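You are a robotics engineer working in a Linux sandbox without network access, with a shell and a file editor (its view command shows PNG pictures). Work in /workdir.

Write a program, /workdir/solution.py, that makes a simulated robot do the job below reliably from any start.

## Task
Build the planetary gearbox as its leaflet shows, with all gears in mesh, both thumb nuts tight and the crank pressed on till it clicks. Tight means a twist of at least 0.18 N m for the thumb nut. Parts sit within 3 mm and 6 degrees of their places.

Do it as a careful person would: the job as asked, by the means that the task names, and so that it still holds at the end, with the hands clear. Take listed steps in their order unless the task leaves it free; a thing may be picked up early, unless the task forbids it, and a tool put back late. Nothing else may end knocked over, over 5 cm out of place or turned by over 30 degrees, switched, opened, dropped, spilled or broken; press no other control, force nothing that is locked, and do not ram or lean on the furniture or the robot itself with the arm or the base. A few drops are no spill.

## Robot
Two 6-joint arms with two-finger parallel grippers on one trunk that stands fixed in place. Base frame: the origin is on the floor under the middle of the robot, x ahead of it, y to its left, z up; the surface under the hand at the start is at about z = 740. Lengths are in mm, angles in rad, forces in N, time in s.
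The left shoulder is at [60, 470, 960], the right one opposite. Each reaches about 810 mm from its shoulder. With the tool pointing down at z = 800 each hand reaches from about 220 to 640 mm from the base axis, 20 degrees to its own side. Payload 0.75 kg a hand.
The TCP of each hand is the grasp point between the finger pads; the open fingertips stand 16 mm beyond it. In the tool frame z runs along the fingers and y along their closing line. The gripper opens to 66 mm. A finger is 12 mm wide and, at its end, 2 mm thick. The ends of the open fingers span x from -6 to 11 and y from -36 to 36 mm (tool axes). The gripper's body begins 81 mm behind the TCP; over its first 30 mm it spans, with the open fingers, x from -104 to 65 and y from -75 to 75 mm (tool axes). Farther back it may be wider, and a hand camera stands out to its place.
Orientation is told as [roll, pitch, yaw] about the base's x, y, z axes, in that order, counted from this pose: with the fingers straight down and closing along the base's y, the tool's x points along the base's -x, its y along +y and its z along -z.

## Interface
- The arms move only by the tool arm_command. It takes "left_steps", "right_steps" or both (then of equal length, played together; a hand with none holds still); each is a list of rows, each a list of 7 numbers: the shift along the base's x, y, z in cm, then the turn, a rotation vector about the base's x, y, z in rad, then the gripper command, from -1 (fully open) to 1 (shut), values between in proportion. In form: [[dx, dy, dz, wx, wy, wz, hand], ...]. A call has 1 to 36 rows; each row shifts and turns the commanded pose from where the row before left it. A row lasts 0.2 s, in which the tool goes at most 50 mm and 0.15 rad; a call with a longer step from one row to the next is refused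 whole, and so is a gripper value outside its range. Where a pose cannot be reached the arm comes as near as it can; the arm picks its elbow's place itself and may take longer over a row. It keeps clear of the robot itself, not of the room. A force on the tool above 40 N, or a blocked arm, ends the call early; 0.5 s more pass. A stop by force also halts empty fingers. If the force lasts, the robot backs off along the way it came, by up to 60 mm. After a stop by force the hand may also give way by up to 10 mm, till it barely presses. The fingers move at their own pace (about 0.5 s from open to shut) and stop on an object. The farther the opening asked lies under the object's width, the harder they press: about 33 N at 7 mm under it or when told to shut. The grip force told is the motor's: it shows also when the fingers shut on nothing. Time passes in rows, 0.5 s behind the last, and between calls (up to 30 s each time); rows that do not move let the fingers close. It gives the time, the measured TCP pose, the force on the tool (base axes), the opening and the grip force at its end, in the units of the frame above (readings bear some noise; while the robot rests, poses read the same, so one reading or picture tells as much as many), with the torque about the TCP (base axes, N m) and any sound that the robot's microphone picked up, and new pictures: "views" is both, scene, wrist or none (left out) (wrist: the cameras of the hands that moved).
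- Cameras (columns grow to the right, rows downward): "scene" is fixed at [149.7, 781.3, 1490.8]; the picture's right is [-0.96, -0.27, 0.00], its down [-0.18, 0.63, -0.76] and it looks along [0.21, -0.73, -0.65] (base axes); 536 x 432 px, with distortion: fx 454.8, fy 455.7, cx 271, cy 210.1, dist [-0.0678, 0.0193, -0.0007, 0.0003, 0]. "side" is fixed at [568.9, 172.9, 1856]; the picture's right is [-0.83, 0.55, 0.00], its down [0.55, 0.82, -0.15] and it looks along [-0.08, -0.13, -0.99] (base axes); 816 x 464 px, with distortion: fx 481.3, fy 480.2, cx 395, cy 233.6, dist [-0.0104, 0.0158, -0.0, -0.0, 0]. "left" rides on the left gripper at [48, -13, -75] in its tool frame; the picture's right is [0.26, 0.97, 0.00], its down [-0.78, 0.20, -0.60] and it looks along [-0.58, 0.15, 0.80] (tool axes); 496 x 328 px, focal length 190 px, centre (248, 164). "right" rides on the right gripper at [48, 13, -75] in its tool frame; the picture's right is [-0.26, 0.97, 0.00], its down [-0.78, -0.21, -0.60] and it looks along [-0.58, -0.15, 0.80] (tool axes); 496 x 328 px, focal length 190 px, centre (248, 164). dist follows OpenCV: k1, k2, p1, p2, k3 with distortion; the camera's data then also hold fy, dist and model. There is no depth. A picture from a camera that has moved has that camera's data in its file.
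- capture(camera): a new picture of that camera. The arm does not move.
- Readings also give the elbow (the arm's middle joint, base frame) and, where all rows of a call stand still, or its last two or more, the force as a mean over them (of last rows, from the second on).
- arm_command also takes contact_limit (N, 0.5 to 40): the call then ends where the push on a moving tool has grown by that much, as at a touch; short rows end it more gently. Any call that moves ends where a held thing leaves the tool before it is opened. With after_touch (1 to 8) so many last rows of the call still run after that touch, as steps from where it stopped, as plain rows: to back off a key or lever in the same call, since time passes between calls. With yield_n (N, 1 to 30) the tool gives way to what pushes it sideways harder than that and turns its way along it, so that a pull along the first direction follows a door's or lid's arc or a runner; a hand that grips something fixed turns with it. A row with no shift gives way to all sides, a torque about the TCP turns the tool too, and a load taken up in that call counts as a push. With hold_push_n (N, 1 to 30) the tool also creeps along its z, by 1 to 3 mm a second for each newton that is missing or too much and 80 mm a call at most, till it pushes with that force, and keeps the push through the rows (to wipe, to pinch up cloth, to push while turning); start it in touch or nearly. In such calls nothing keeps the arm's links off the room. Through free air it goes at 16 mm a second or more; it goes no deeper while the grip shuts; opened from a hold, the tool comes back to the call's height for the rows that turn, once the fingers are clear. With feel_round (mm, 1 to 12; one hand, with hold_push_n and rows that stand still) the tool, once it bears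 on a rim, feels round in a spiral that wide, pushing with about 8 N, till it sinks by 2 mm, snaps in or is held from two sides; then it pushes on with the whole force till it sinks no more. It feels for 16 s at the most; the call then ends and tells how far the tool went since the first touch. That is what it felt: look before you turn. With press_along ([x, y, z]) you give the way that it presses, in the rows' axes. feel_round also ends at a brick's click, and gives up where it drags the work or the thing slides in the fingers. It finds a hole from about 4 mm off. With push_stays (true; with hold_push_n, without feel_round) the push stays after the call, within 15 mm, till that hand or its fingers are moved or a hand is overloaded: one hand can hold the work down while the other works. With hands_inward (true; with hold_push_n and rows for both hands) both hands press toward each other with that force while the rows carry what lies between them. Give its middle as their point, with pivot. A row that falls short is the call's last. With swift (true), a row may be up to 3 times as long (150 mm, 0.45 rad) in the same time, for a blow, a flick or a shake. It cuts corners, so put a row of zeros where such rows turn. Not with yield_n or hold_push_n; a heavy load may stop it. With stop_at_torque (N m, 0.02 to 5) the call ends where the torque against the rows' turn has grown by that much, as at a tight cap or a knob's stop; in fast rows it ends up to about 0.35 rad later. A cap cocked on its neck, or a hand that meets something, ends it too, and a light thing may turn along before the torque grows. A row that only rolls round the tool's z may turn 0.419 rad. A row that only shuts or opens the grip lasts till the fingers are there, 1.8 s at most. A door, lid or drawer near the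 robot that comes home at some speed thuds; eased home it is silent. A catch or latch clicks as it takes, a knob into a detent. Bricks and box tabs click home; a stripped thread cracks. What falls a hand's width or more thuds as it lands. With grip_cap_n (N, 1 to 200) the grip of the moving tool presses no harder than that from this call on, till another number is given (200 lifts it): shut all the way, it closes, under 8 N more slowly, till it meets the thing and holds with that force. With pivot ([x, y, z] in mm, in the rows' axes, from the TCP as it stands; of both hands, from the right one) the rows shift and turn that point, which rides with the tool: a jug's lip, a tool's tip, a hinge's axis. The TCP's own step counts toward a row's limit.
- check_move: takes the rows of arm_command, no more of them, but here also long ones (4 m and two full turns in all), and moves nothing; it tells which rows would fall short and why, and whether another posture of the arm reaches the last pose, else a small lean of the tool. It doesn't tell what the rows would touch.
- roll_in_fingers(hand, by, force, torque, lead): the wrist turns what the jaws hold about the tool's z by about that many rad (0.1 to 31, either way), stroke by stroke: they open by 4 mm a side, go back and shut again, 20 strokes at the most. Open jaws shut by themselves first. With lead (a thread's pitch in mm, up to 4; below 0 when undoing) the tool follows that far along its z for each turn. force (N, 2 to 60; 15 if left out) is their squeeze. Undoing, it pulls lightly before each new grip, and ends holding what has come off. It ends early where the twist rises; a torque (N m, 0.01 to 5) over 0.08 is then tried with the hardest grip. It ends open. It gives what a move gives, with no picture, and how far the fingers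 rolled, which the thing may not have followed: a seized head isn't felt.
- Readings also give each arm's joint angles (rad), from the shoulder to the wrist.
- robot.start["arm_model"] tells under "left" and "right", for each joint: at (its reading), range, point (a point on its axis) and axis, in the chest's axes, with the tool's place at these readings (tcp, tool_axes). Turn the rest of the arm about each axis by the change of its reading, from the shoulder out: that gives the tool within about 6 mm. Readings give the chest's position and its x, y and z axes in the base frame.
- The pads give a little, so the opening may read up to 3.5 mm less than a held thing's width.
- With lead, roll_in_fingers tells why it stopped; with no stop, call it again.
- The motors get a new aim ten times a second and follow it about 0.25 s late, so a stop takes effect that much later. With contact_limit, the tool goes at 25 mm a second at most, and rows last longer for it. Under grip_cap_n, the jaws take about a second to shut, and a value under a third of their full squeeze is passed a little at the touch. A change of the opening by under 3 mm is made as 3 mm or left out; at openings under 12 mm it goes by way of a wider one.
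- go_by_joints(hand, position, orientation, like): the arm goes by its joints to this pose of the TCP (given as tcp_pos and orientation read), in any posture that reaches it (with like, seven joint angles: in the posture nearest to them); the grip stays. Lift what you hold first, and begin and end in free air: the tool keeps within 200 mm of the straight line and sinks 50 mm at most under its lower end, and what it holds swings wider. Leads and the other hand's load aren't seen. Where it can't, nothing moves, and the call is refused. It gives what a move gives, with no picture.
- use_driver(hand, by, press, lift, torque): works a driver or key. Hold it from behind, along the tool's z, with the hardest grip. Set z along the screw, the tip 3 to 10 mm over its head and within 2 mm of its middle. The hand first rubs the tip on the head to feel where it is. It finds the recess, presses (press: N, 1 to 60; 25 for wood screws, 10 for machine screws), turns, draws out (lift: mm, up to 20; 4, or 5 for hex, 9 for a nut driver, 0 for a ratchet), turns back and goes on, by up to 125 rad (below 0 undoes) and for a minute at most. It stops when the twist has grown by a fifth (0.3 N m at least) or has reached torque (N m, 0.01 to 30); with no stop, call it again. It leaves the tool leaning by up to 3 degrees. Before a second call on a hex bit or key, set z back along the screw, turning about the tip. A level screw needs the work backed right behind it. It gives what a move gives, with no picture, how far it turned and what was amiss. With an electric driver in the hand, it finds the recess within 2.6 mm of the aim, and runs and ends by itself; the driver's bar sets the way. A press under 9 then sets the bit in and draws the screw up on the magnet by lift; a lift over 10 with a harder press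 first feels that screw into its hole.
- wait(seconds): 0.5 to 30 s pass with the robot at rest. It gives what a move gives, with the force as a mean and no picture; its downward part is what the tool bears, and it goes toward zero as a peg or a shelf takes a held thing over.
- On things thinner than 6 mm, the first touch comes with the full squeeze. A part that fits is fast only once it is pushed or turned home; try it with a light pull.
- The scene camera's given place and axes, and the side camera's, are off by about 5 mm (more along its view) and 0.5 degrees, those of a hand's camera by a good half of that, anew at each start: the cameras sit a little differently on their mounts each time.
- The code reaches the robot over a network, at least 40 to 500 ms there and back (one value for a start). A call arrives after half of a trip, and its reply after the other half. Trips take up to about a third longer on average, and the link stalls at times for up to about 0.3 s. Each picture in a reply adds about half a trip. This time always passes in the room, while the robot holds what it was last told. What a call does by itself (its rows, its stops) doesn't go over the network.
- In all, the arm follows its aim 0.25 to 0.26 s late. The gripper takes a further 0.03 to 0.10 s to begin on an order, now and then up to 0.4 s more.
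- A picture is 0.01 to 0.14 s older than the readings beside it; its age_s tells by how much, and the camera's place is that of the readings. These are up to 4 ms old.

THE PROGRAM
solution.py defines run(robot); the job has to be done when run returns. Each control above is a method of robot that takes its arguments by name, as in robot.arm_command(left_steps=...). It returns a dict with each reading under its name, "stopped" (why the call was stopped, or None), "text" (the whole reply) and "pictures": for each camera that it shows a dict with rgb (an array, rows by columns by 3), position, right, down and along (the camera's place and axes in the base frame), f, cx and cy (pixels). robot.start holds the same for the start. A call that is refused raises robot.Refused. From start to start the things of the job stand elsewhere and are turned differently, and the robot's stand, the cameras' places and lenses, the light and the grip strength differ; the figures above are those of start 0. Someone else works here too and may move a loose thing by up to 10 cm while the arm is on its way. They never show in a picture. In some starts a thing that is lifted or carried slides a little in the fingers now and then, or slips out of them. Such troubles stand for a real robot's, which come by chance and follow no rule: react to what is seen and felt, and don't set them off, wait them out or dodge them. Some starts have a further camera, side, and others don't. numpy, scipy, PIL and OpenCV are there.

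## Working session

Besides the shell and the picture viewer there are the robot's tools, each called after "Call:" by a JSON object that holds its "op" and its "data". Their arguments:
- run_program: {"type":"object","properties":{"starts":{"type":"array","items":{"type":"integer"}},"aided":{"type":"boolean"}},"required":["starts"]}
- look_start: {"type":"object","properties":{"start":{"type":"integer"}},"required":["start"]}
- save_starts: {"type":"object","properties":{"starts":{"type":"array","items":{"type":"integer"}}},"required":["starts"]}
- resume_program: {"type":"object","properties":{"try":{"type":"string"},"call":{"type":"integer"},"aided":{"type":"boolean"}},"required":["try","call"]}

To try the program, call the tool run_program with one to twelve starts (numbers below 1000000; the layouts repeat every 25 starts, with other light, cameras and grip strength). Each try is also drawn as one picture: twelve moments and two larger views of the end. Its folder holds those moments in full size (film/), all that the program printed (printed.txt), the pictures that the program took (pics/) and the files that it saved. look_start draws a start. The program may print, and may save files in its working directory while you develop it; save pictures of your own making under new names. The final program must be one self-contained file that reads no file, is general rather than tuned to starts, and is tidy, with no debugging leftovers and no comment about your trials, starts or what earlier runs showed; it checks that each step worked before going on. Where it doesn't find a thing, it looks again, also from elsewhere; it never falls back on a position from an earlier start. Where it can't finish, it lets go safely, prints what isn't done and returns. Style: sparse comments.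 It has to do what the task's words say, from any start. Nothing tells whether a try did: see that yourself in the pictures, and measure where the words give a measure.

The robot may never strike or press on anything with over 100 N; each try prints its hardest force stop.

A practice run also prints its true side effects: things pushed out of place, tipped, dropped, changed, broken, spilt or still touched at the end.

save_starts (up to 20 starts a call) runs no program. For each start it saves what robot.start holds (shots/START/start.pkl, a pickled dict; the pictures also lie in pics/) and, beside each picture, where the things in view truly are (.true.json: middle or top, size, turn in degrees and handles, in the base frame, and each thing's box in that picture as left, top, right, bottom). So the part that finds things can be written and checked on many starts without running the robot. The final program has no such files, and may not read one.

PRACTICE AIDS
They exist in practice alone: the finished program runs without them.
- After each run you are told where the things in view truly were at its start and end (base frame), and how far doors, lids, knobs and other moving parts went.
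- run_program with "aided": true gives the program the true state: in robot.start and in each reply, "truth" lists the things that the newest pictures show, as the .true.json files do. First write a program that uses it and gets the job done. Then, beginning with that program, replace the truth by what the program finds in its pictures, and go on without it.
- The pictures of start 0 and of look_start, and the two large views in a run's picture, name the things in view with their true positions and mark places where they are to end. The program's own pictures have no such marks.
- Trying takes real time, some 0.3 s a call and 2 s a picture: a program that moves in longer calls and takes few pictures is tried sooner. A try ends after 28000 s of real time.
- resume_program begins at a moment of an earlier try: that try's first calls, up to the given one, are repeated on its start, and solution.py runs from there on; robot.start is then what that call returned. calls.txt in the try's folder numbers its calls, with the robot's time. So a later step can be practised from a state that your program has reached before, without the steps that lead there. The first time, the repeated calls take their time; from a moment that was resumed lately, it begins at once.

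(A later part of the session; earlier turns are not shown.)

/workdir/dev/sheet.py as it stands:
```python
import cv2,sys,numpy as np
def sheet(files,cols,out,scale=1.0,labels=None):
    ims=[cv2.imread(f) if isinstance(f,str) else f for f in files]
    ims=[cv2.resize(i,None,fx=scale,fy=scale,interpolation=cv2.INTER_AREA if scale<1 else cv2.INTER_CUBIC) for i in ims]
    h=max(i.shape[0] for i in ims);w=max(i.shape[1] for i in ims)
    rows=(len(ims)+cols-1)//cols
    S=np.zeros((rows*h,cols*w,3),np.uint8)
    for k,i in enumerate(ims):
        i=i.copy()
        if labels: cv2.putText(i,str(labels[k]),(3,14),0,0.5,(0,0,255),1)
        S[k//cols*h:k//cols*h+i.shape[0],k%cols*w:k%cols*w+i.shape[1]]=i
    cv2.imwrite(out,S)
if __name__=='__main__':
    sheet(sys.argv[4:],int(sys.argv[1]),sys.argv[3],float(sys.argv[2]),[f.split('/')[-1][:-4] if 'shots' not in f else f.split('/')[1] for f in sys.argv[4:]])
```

View /workdir/dev/v/a.png

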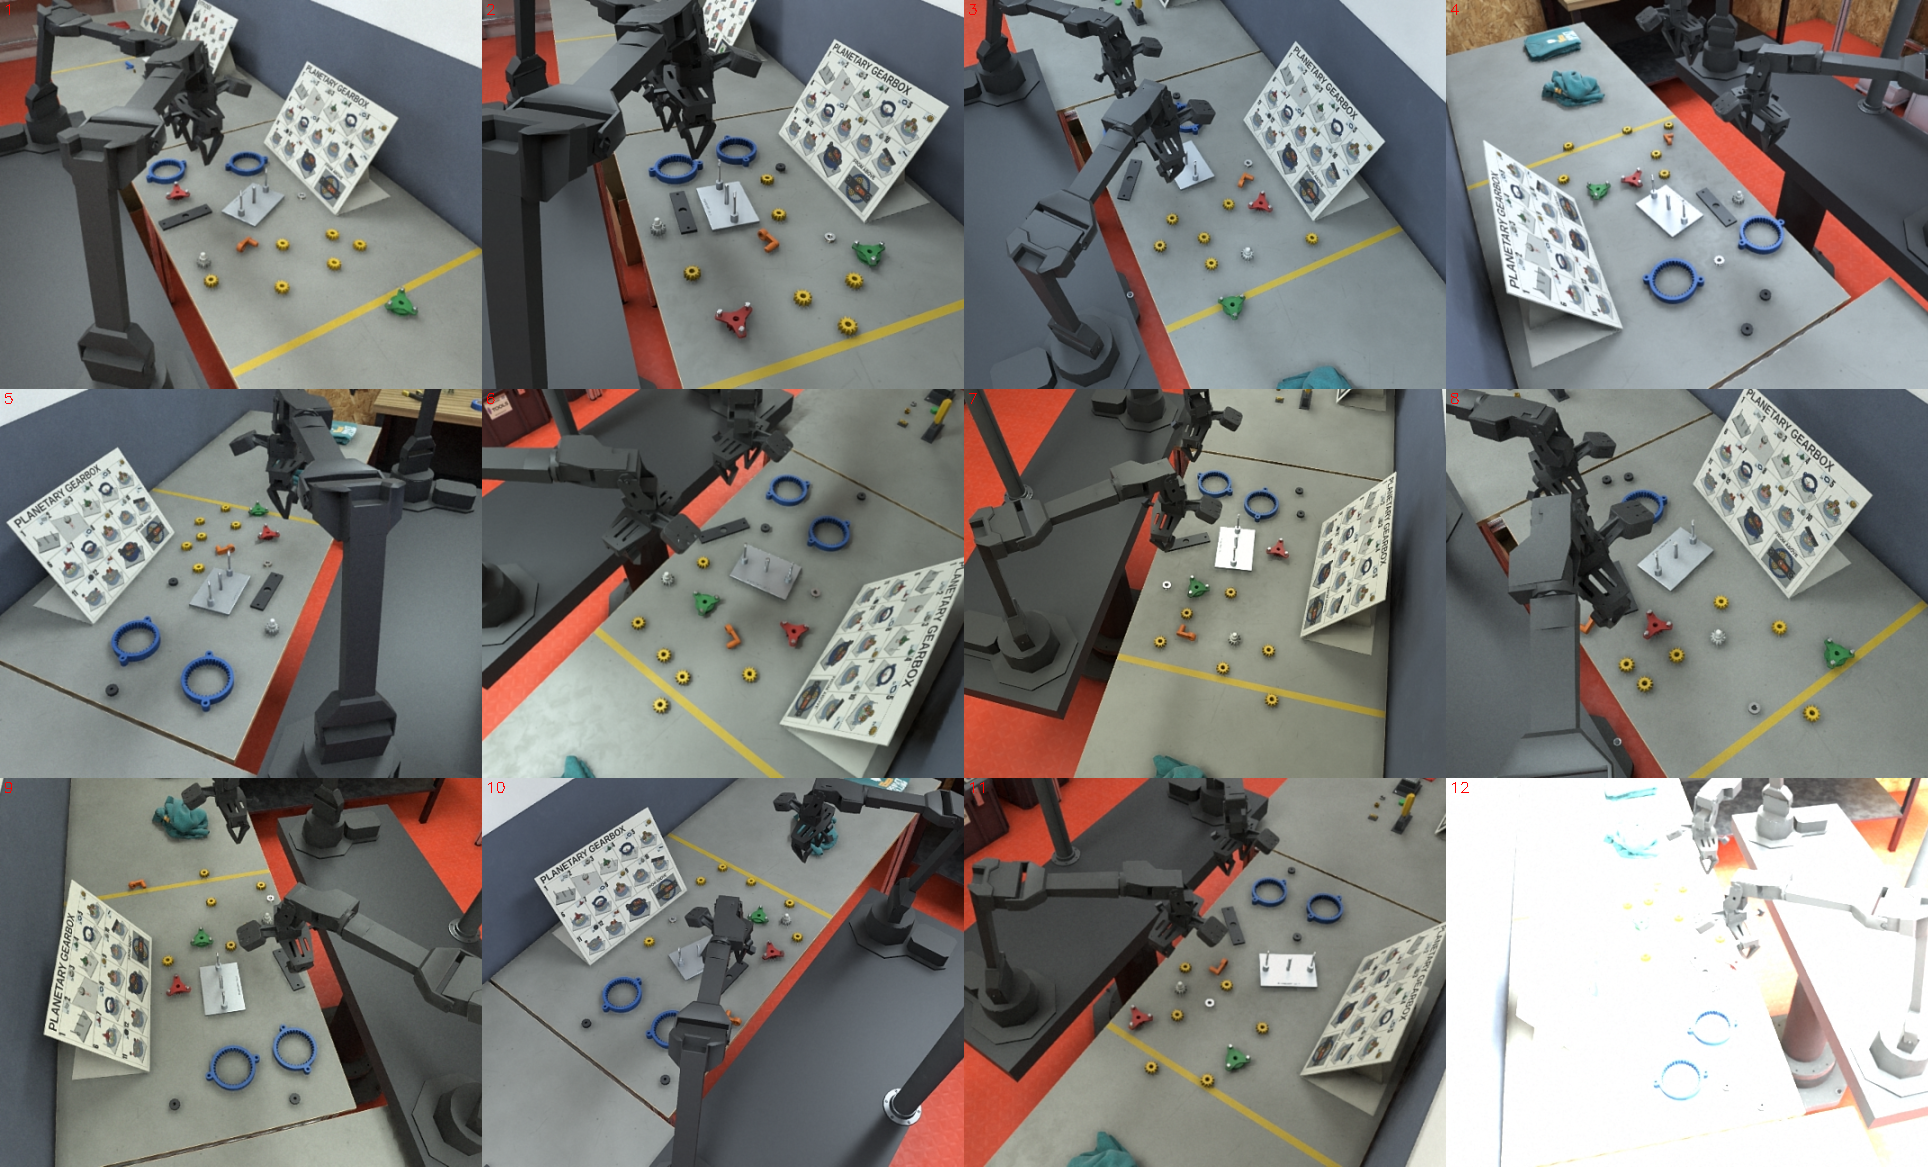

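View /workdir/dev/v/b.png

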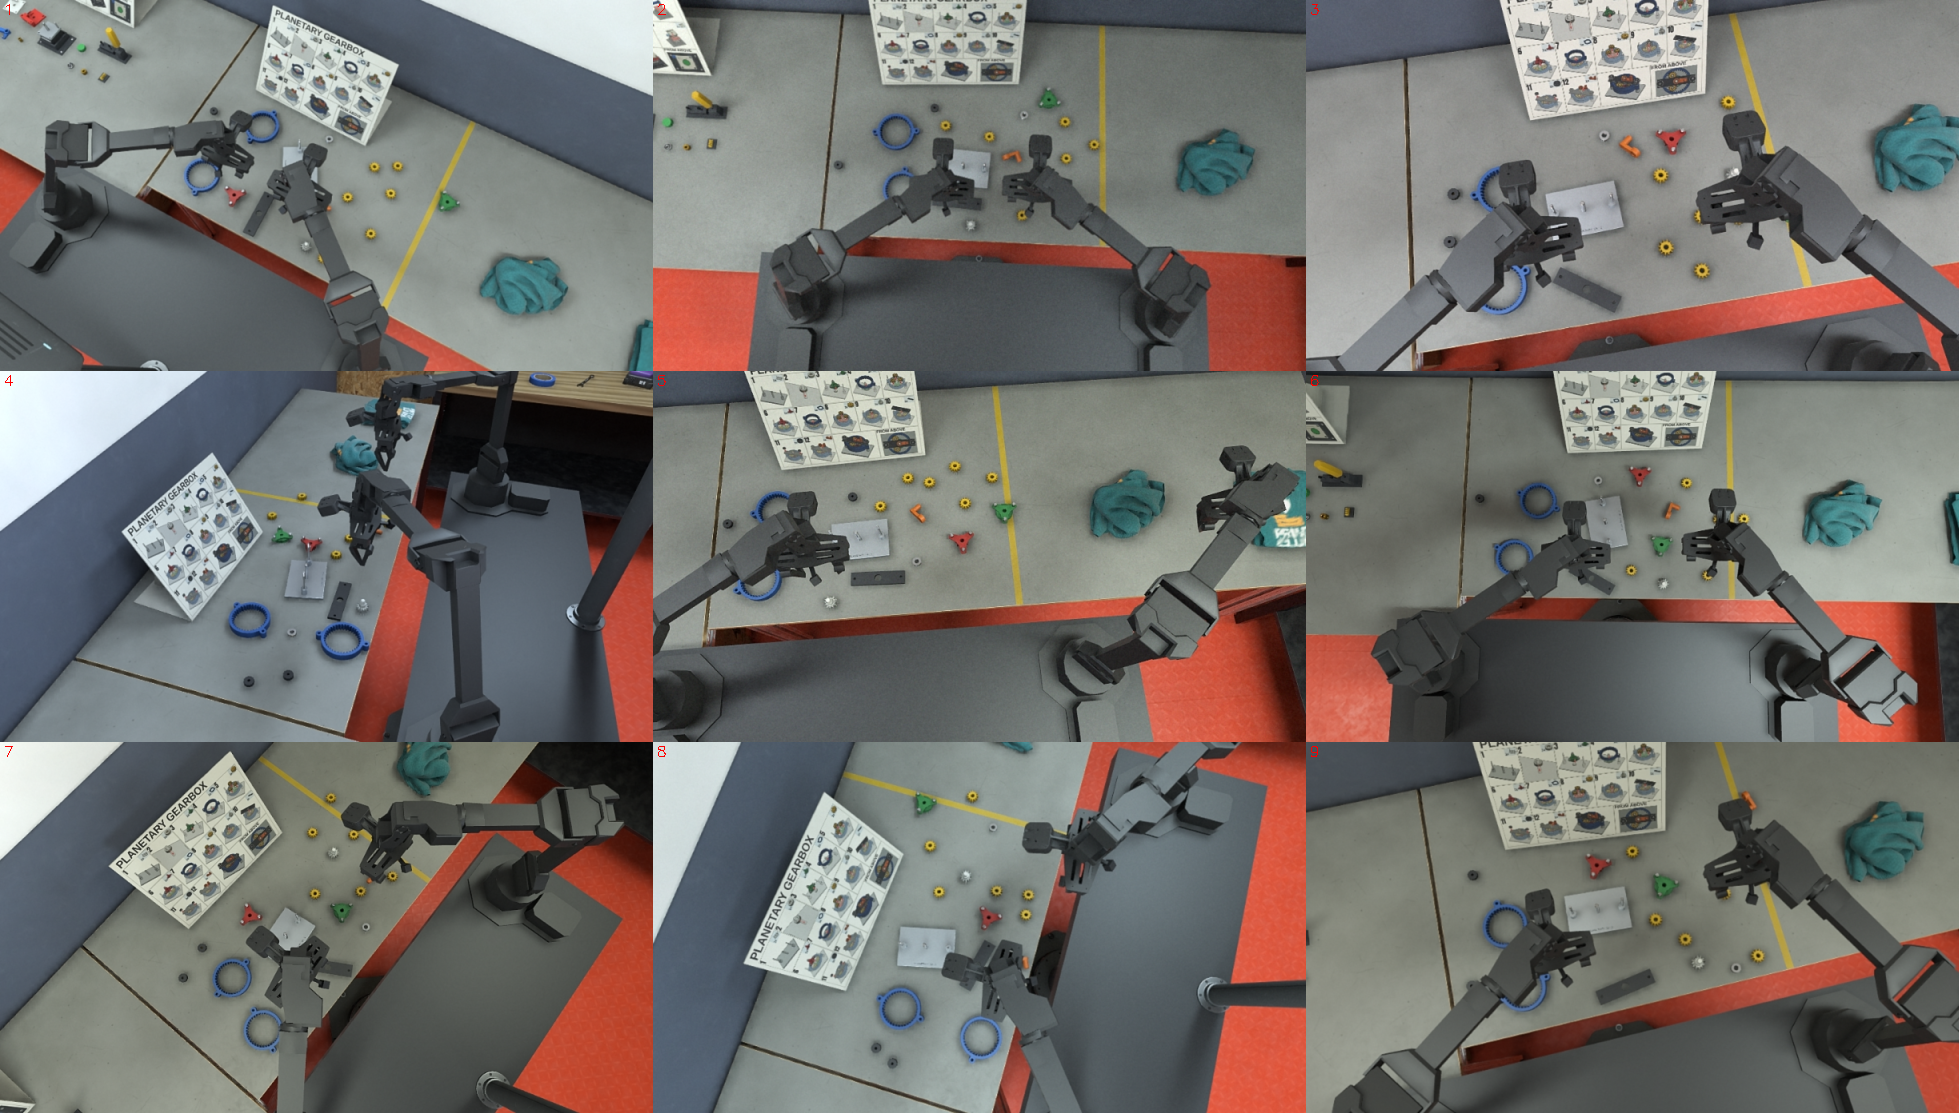

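```bash
cd /workdir; python3 dev/sheet.py 8 0.48 dev/v/a.png $(for s in $(seq 0 39); do echo shots/$s/pics/000_left.png shots/$s/pics/000_right.png; done)
python3 dev/sheet.py 10 0.3 dev/v/b.png $(for s in $(seq 0 39); do echo shots/$s/pics/000_scene.png shots/$s/pics/000_side.png; done)
python3 - <<'E'
import pickle
for s in range(40):
    d=pickle.load(open(f'/workdir/shots/{s}/start.pkl','rb'))
    print(s,[(c,p['rgb'].shape[:2],p['f'],p['cx'],p['cy'],int(p['rgb'].mean()), 'dist' in p) for c,p in d['pictures'].items() if c in('left','right')])
E
```

```text
0 [('right', (328, 496), 190.1, 248.0, 164.0, 114, False), ('left', (328, 496), 190.1, 248.0, 164.0, 111, False)]
1 [('right', (328, 496), 190.1, 248.0, 164.0, 123, False), ('left', (328, 496), 190.1, 248.0, 164.0, 137, False)]
2 [('right', (328, 496), 190.1, 248.0, 164.0, 91, False), ('left', (328, 496), 190.1, 248.0, 164.0, 106, False)]
3 [('right', (328, 496), 190.1, 248.0, 164.0, 138, False), ('left', (328, 496), 190.1, 248.0, 164.0, 141, False)]
4 [('right', (328, 496), 190.1, 248.0, 164.0, 113, False), ('left', (328, 496), 190.1, 248.0, 164.0, 127, False)]
5 [('right', (328, 496), 190.1, 248.0, 164.0, 113, False), ('left', (328, 496), 190.1, 248.0, 164.0, 122, False)]
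6 [('right', (328, 496), 190.1, 248.0, 164.0, 113, False), ('left', (328, 496), 190.1, 248.0, 164.0, 112, False)]
7 [('right', (328, 496), 190.1, 248.0, 164.0, 119, False), ('left', (328, 496), 190.1, 248.0, 164.0, 115, False)]
8 [('right', (328, 496), 190.1, 248.0, 164.0, 128, False), ('left', (328, 496), 190.1, 248.0, 164.0, 118, False)]
9 [('right', (328, 496), 190.1, 248.0, 164.0, 105, False), ('left', (328, 496), 190.1, 248.0, 164.0, 96, False)]
10 [('right', (328, 496), 190.1, 248.0, 164.0, 124, False), ('left', (328, 496), 190.1, 248.0, 164.0, 105, False)]
11 [('right', (328, 496), 190.1, 248.0, 164.0, 105, False), ('left', (328, 496), 190.1, 248.0, 164.0, 104, False)]
12 [('right', (328, 496), 190.1, 248.0, 164.0, 119, False), ('left', (328, 496), 190.1, 248.0, 164.0, 100, False)]
13 [('right', (328, 496), 190.1, 248.0, 164.0, 117, False), ('left', (328, 496), 190.1, 248.0, 164.0, 133, False)]
14 [('right', (328, 496), 190.1, 248.0, 164.0, 133, False), ('left', (328, 496), 190.1, 248.0, 164.0, 125, False)]
15 [('right', (328, 496), 190.1, 248.0, 164.0, 114, False), ('left', (328, 496), 190.1, 248.0, 164.0, 122, False)]
16 [('right', (328, 496), 190.1, 248.0, 164.0, 132, False), ('left', (328, 496), 190.1, 248.0, 164.0, 120, False)]
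17 [('right', (328, 496), 190.1, 248.0, 164.0, 128, False), ('left', (328, 496), 190.1, 248.0, 164.0, 128, False)]
18 [('right', (328, 496), 190.1, 248.0, 164.0, 120, False), ('left', (328, 496), 190.1, 248.0, 164.0, 122, False)]
19 [('right', (328, 496), 190.1, 248.0, 164.0, 135, False), ('left', (328, 496), 190.1, 248.0, 164.0, 131, False)]
20 [('right', (328, 496), 190.1, 248.0, 164.0, 112, False), ('left', (328, 496), 190.1, 248.0, 164.0, 135, False)]
21 [('right', (328, 496), 190.1, 248.0, 164.0, 88, False), ('left', (328, 496), 190.1, 248.0, 164.0, 106, False)]
22 [('right', (328, 496), 190.1, 248.0, 164.0, 107, False), ('left', (328, 496), 190.1, 248.0, 164.0, 105, False)]
23 [('right', (328, 496), 190.1, 248.0, 164.0, 120, False), ('left', (328, 496), 190.1, 248.0, 164.0, 122, False)]
24 [('right', (328, 496), 190.1, 248.0, 164.0, 87, False), ('left', (328, 496), 190.1, 248.0, 164.0, 103, False)]
25 [('right', (328, 496), 190.1, 248.0, 164.0, 117, False), ('left', (328, 496), 190.1, 248.0, 164.0, 127, False)]
26 [('right', (328, 496), 190.1, 248.0, 164.0, 119, False), ('left', (328, 496), 190.1, 248.0, 164.0, 105, False)]
27 [('right', (328, 496), 190.1, 248.0, 164.0, 104, False), ('left', (328, 496), 190.1, 248.0, 164.0, 129, False)]
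28 [('right', (328, 496), 190.1, 248.0, 164.0, 94, False), ('left', (328, 496), 190.1, 248.0, 164.0, 131, False)]
29 [('right', (328, 496), 190.1, 248.0, 164.0, 138, False), ('left', (328, 496), 190.1, 248.0, 164.0, 112, False)]
30 [('right', (328, 496), 190.1, 248.0, 164.0, 96, False), ('left', (328, 496), 190.1, 248.0, 164.0, 101, False)]
31 [('right', (328, 496), 190.1, 248.0, 164.0, 104, False), ('left', (328, 496), 190.1, 248.0, 164.0, 110, False)]
32 [('right', (328, 496), 190.1, 248.0, 164.0, 106, False), ('left', (328, 496), 190.1, 248.0, 164.0, 101, False)]
33 [('right', (328, 496), 190.1, 248.0, 164.0, 121, False), ('left', (328, 496), 190.1, 248.0, 164.0, 102, False)]
34 [('right', (328, 496), 190.1, 248.0, 164.0, 115, False), ('left', (328, 496), 190.1, 248.0, 164.0, 115, False)]
35 [('right', (328, 496), 190.1, 248.0, 164.0, 96, False), ('left', (328, 496), 190.1, 248.0, 164.0, 108, False)]
36 [('right', (328, 496), 190.1, 248.0, 164.0, 112, False), ('left', (328, 496), 190.1, 248.0, 164.0, 106, False)]
37 [('right', (328, 496), 190.1, 248.0, 164.0, 112, False), ('left', (328, 496), 190.1, 248.0, 164.0, 116, False)]
38 [('right', (328, 496), 190.1, 248.0, 164.0, 109, False), ('left', (328, 496), 190.1, 248.0, 164.0, 120, False)]
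39 [('right', (328, 496), 190.1, 248.0, 164.0, 90, False), ('left', (328, 496), 190.1, 248.0, 164.0, 106, False)]
```

View /workdir/dev/v/a.png

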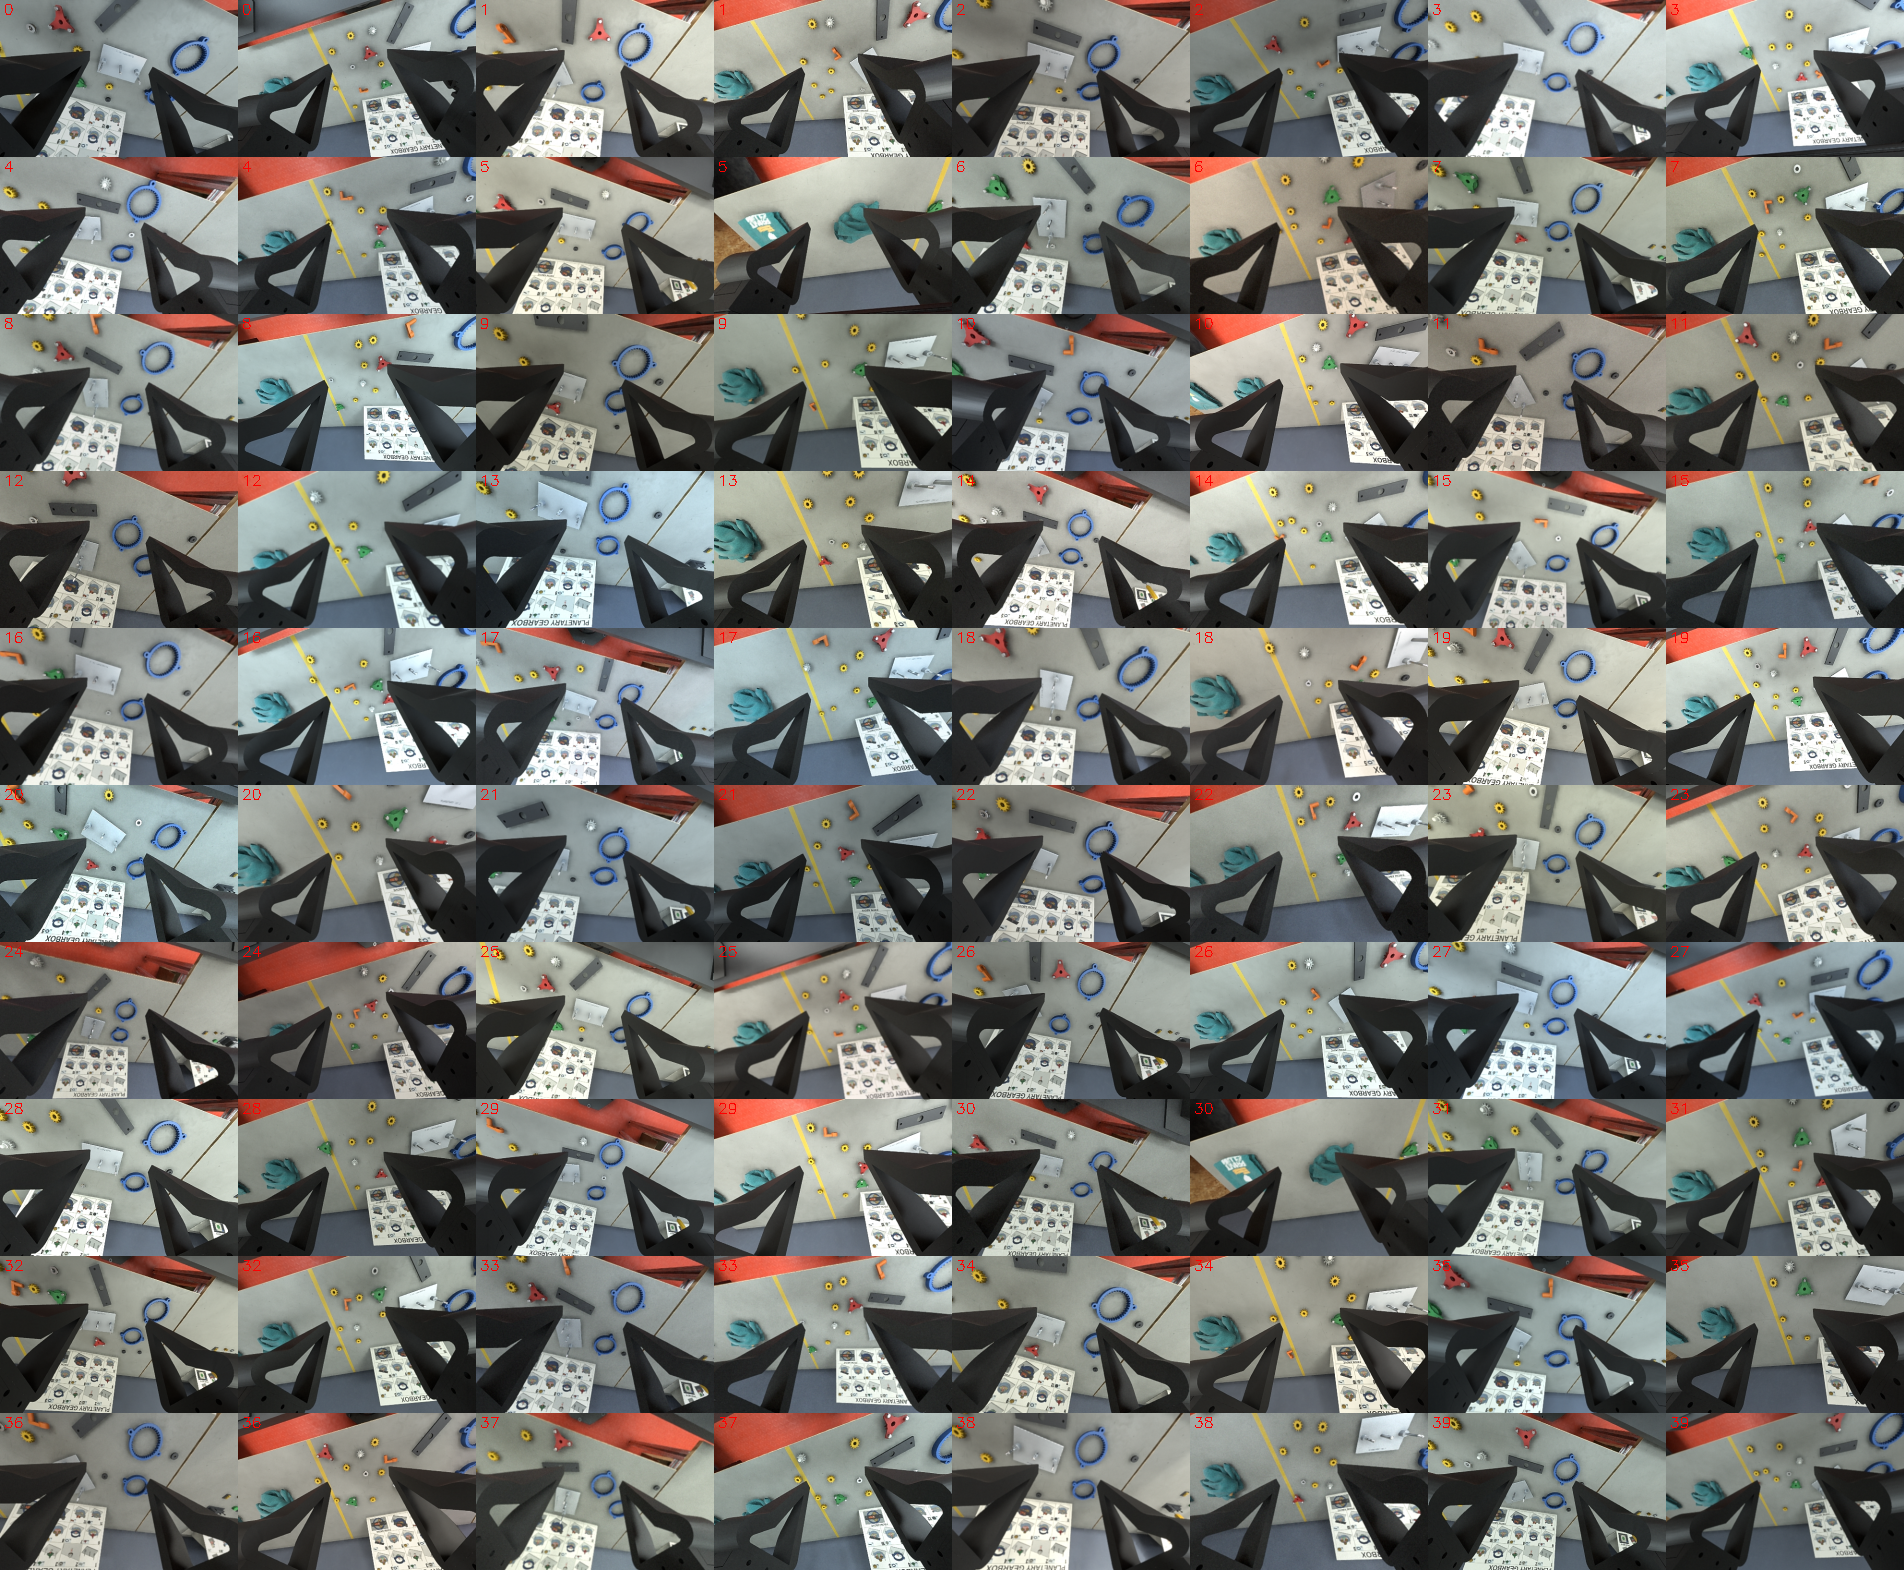

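View /workdir/dev/v/b.png

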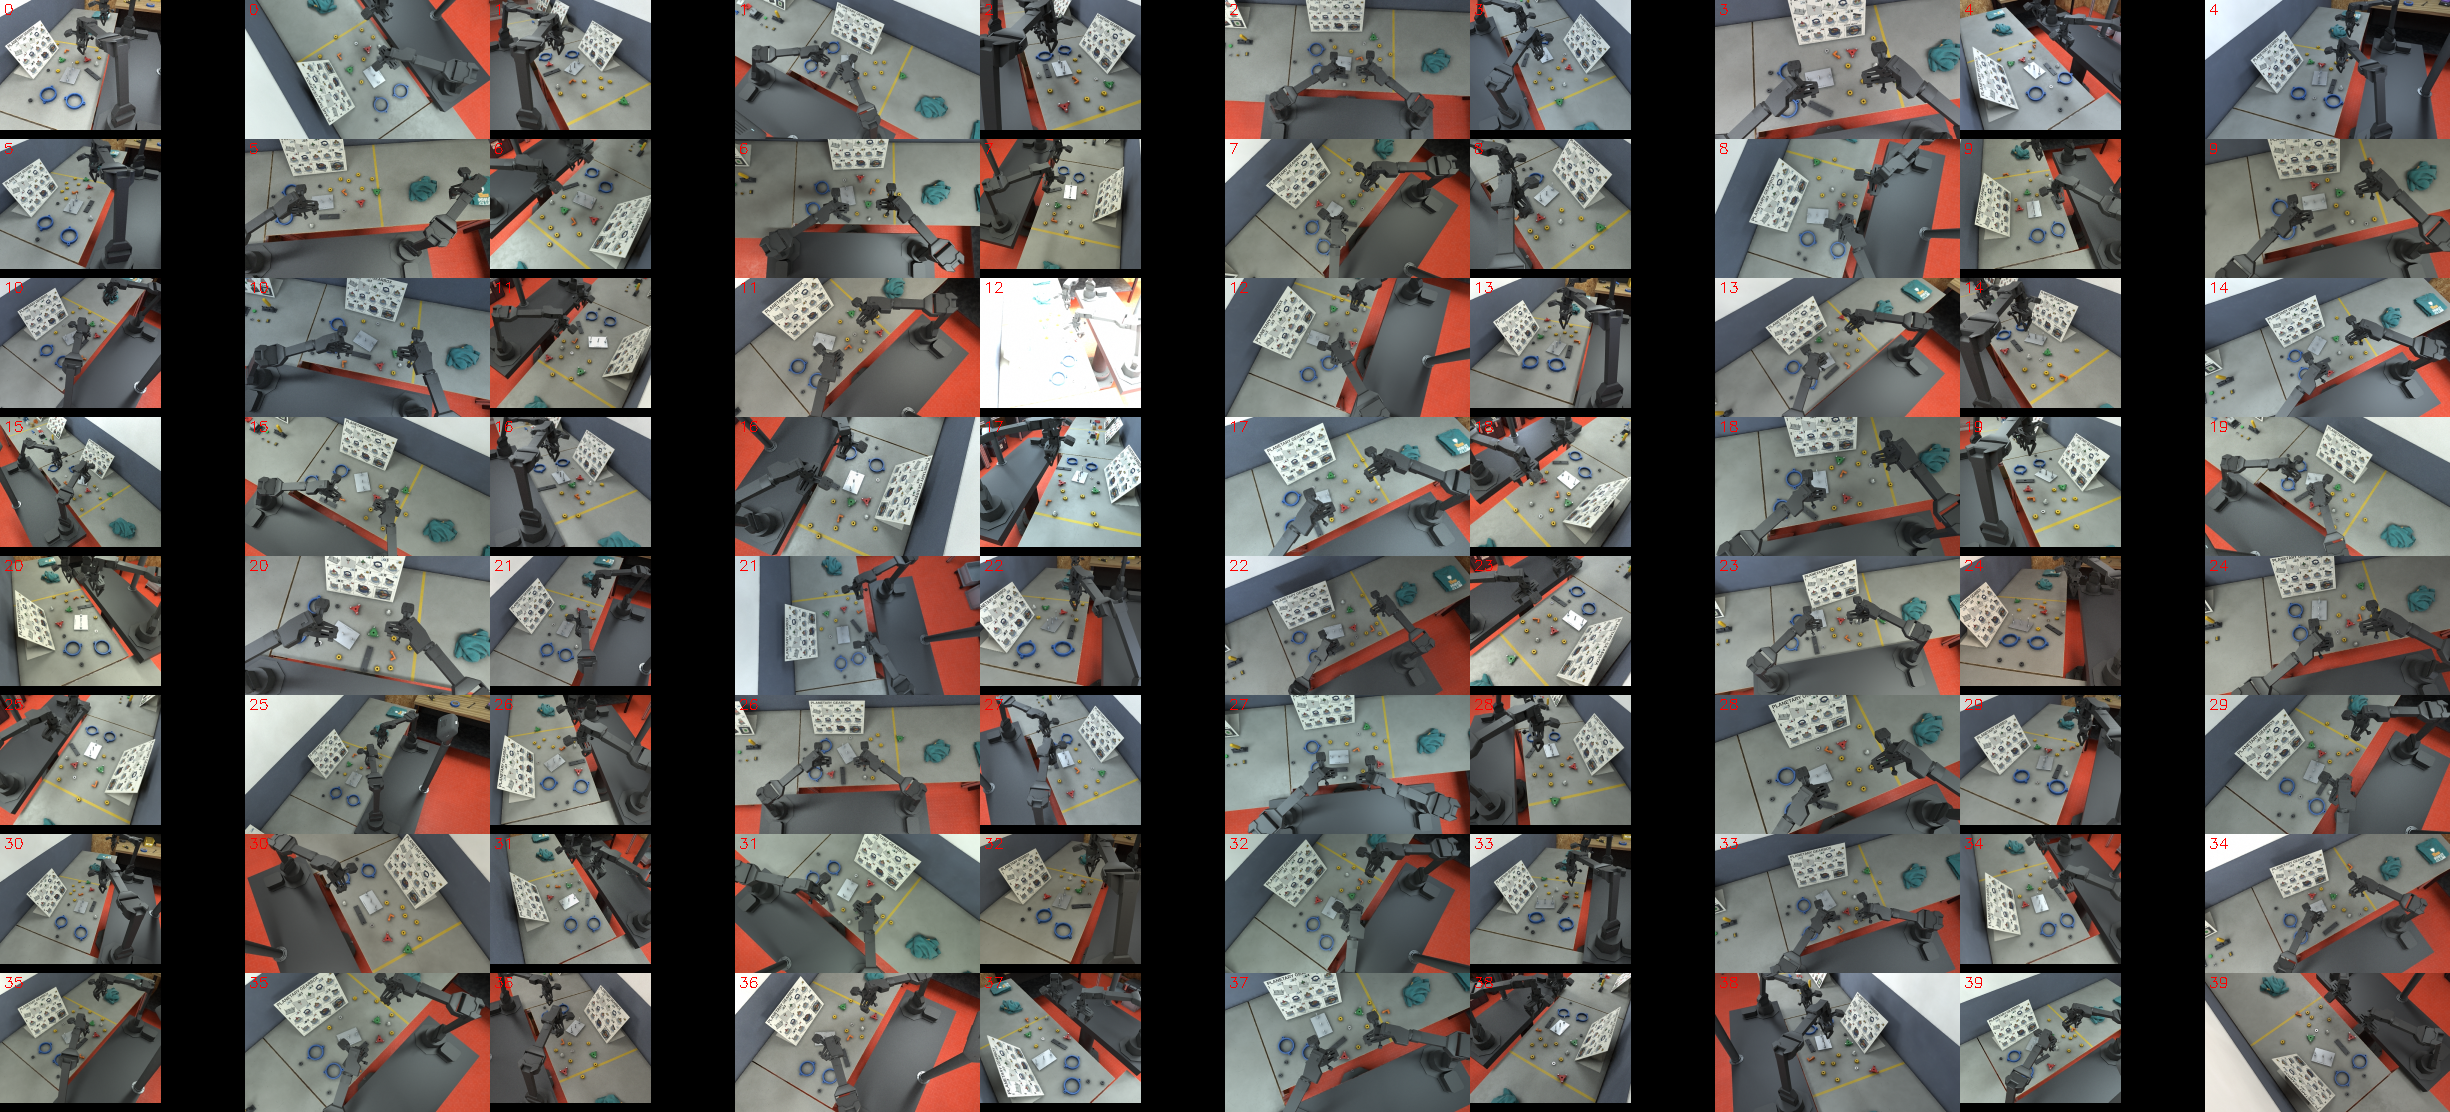

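```bash
cd /workdir; cat > dev/tri.py <<'E'
import pickle,numpy as np,cv2
d=pickle.load(open('shots/0/start.pkl','rb'))
def ray(p,u,v):
    K=np.array([[p['f'],0,p['cx']],[0,p.get('fy',p['f']),p['cy']],[0,0,1]])
    x,y=cv2.undistortPoints(np.array([[[u,v]]],float),K,p.get('dist',np.zeros(5)))[0,0]
    r=p['right']*x+p['down']*y+p['along'];return p['position'],r/np.linalg.norm(r)
def tri(rs):
    A=sum(np.eye(3)-np.outer(r,r) for o,r in rs);b=sum((np.eye(3)-np.outer(r,r))@o for o,r in rs);return np.linalg.solve(A,b)
S=d['pictures']['scene'];D=d['pictures']['side']
for a,b in [((57,328),(281,417)),((470,25),(172,208)),((687,352),(276,195)),((388,712),(367,357))]:
    print(tri([ray(S,a[0]/3.5,a[1]/3.5+60),ray(D,*b)]))
E
python3 dev/tri.py
```

```text
[ 829.69912799  218.63505285 1006.03653593]
[ 802.01682219 -197.67794116 1008.98227348]
[ 657.61826853 -203.65736251  739.79086179]
[680.04752208 228.98248722 748.76207583]
```

```bash
cd /workdir; cat > solution.py <<'E'
import numpy as np, os, pickle, time
from scipy.spatial.transform import Rotation as Rot
R0=np.diag([-1.,1,-1])
def run(robot):
    print(os.getcwd(), [m for m in dir(robot) if not m.startswith('_')])
    s=robot.start
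    print(s.get('truth'))
    cmd={h:[np.array(s[h+'_tcp_pos']),Rot.from_euler('xyz',s[h+'_orientation'])] for h in('left','right')}
    log=[]
    def go(h,p,e,g=-1,**kw):
        R=Rot.from_euler('xyz',e); d=np.array(p)-cmd[h][0]; w=(R*cmd[h][1].inv()).as_rotvec()
        n=int(max(np.linalg.norm(d)/35,np.linalg.norm(w)/0.12))+1
        rows=[[*(d/n/10),*(w/n),g]]*n
        t=time.time()
        r=robot.arm_command(**{h+'_steps':rows},views='wrist',**kw)
        cmd[h]=[np.array(p,float),R]
        print(p,e,r[h+'_tcp_pos'],r[h+'_orientation'],r['stopped'],time.time()-t)
        log.append(r)
        return r
    go('right',[300,-400,1000],[0,0,0])
    r=go('left',[560,120,1010],[0,-0.7,0])
    print(r['text'],r.keys())
    for z,x in((1030,700),(950,660),(870,615)):
        for y in ((150,60,-30,-110) if z!=950 else (-110,-30,60,150)):
            if y<-50: x-=20
            go('left',[x,y,z],[0,-0.8,-0.25])
            if y<-50: x+=20
    pickle.dump(log,open('log.pkl','wb'))
E
```

```text
(no output)
```

Call:
{"op": "run_program", "data": {"starts": [0], "aided": true}}

```text
start 0: the program ran to its end; ended at 22 s after 14 calls; force stops 0; side effects: none; picture: runs/003_start0/film.png
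truly, at the start (base frame, mm): gearbox base middle [432.0, 120.0, 786.0], turned -90.0 degrees; thrust bearing middle [404.0, -177.0, 744.0], turned -72.0 degrees; pulley carrier middle [567.0, -28.0, 755.0], turned -41.0 degrees; geared carrier middle [349.0, -84.0, 756.0], turned -170.0 degrees; ring gear middle [511.0, 329.0, 750.0], turned -87.0 degrees; ring gear middle [329.0, 327.0, 750.0], turned 179.0 degrees; planet gear middle [304.0, -246.0, 747.0], turned 129.0 degrees; planet gear middle [427.0, -34.0, 747.0], turned 115.0 degrees; planet gear middle [262.0, -144.0, 747.0], turned -36.0 degrees; planet gear middle [700.0, -245.0, 747.0], turned 43.0 degrees; planet gear middle [539.0, 105.0, 747.0], turned -149.0 degrees; planet gear middle [510.0, -313.0, 747.0], turned -107.0 degrees; sun gear middle [266.0, -53.0, 758.0], turned -27.0 degrees; bridge bar middle [277.0, 58.0, 744.0], turned -34.0 degrees; thumb nut middle [601.0, 404.0, 747.0], turned -176.0 degrees; thumb nut middle [616.0, 120.0, 747.0], turned 6.0 degrees
truly, at the end (base frame, mm): gearbox base middle [432.0, 120.0, 786.0], turned -90.0 degrees; thrust bearing middle [404.0, -177.0, 744.0], turned -72.0 degrees; pulley carrier middle [567.0, -28.0, 755.0], turned -41.0 degrees; geared carrier middle [349.0, -84.0, 756.0], turned -170.0 degrees; ring gear middle [511.0, 329.0, 750.0], turned -87.0 degrees; ring gear middle [329.0, 327.0, 750.0], turned 179.0 degrees; planet gear middle [304.0, -246.0, 747.0], turned 129.0 degrees; planet gear middle [427.0, -34.0, 747.0], turned 115.0 degrees; planet gear middle [262.0, -144.0, 747.0], turned -36.0 degrees; planet gear middle [700.0, -245.0, 747.0], turned 43.0 degrees; planet gear middle [539.0, 105.0, 747.0], turned -149.0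 degrees; planet gear middle [510.0, -313.0, 747.0], turned -107.0 degrees; sun gear middle [266.0, -53.0, 758.0], turned -27.0 degrees; bridge bar middle [277.0, 58.0, 744.0], turned -34.0 degrees; thumb nut middle [601.0, 404.0, 747.0], turned -176.0 degrees; thumb nut middle [616.0, 120.0, 747.0], turned 6.0 degrees
-0.019] None 0.8701918125152588
t: 4.8
left_tcp_pos: [555.7, 117.5, 1005.7]
left_orientation: [0.007, -0.684, -0.019]
left_ft_force: [-4.3, 4.7, -0.3]
left_ft_torque: [0.04, 0.09, -0.01]
left_gripper_width: 65.9
left_finger_force: 0.1
left_joint angles: [0.761, 0.564, 0.0, 1.077, -0.527, 1.031, 0.908]
left_elbow: [213.1, 325.0, 1182.2]
right_tcp_pos: [296.5, -399.3, 1002.1]
right_orientation: [0.009, 0.009, 0.002]
right_ft_force: [4.0, 2.4, 1.0]
right_ft_torque: [-0.08, 0.04, -0.07]
right_gripper_width: 65.9
right_finger_force: 0.1
right_joint angles: [0.281, -0.346, 0.0, 2.121, 0.01, 1.374, 0.276]
right_elbow: [16.2, -482.8, 1261.9]
left joints allow a turn about the tool's z of: [3.84, -2.094]
chest position: [-0.2, 0.1, 960.0]
chest axes: [[1.0, 0.0, 0.0], [0.0, 1.0, 0.0], [0.0, 0.0, 1.0]] dict_keys(['stopped', 'text', 't', 'left_tcp_pos', 'left_orientation', 'left_ft_force', 'left_ft_torque', 'left_gripper_width', 'left_finger_force', 'left_joint angles', 'left_elbow', 'right_tcp_pos', 'right_orientation', 'right_ft_force', 'right_ft_torque', 'right_gripper_width', 'right_finger_force', 'right_joint angles', 'right_elbow', "left joints allow a turn about the tool's z of", 'chest position', 'chest axes', 'truth', 'pictures'])
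[700, 150, 1030] [0, -0.8, -0.25] [686.4, 145.6, 1028.4] [-0.02, -0.785, -0.229] None 0.7183914184570312
[700, 60, 1030] [0, -0.8, -0.25] [686.3, 145.9, 1021.8] [-0.015, -0.773, -0.229] None 0.7013373374938965
[700, -30, 1030] [0, -0.8, -0.25] [686.1, 146.0, 1023.2] [-0.018, -0.775, -0.227] None 0.5642857551574707
[680, -110, 1030] [0, -0.8, -0.25] [685.1, 143.6, 1020.9] [-0.014, -0.771, -0.23] None 0.5334506034851074
[640, -110, 950] [0, -0.8, -0.25] [640.6, 142.0, 926.9] [-0.005, -0.758, -0.235] None 0.8386361598968506
[660, -30, 950] [0, -0.8, -0.25] [660.6, 221.5, 929.5] [-0.012, -0.761, -0.234] None 0.6383743286132812
[660, 60, 950] [0, -0.8, -0.25] [660.8, 308.2, 936.3] [-0.019, -0.764, -0.232] None 0.8769545555114746
[660, 150, 950] [0, -0.8, -0.25] [659.8, 400.9, 936.9] [-0.028, -0.77, -0.225] None 0.7162132263183594
[615, 150, 870] [0, -0.8, -0.25] [615.4, 403.7, 867.2] [-0.028, -0.787, -0.225] None 0.7185823917388916
[615, 60, 870] [0, -0.8, -0.25] [611.5, 312.2, 867.1] [-0.035, -0.78, -0.215] None 0.6779658794403076
[615, -30, 870] [0, -0.8, -0.25] [609.8, 223.8, 865.4] [-0.017, -0.78, -0.236] None 0.8444397449493408
[595, -110, 870] [0, -0.8, -0.25] [591.5, 146.2, 862.6] [-0.009, -0.782, -0.241] None 0.7493071556091309
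```

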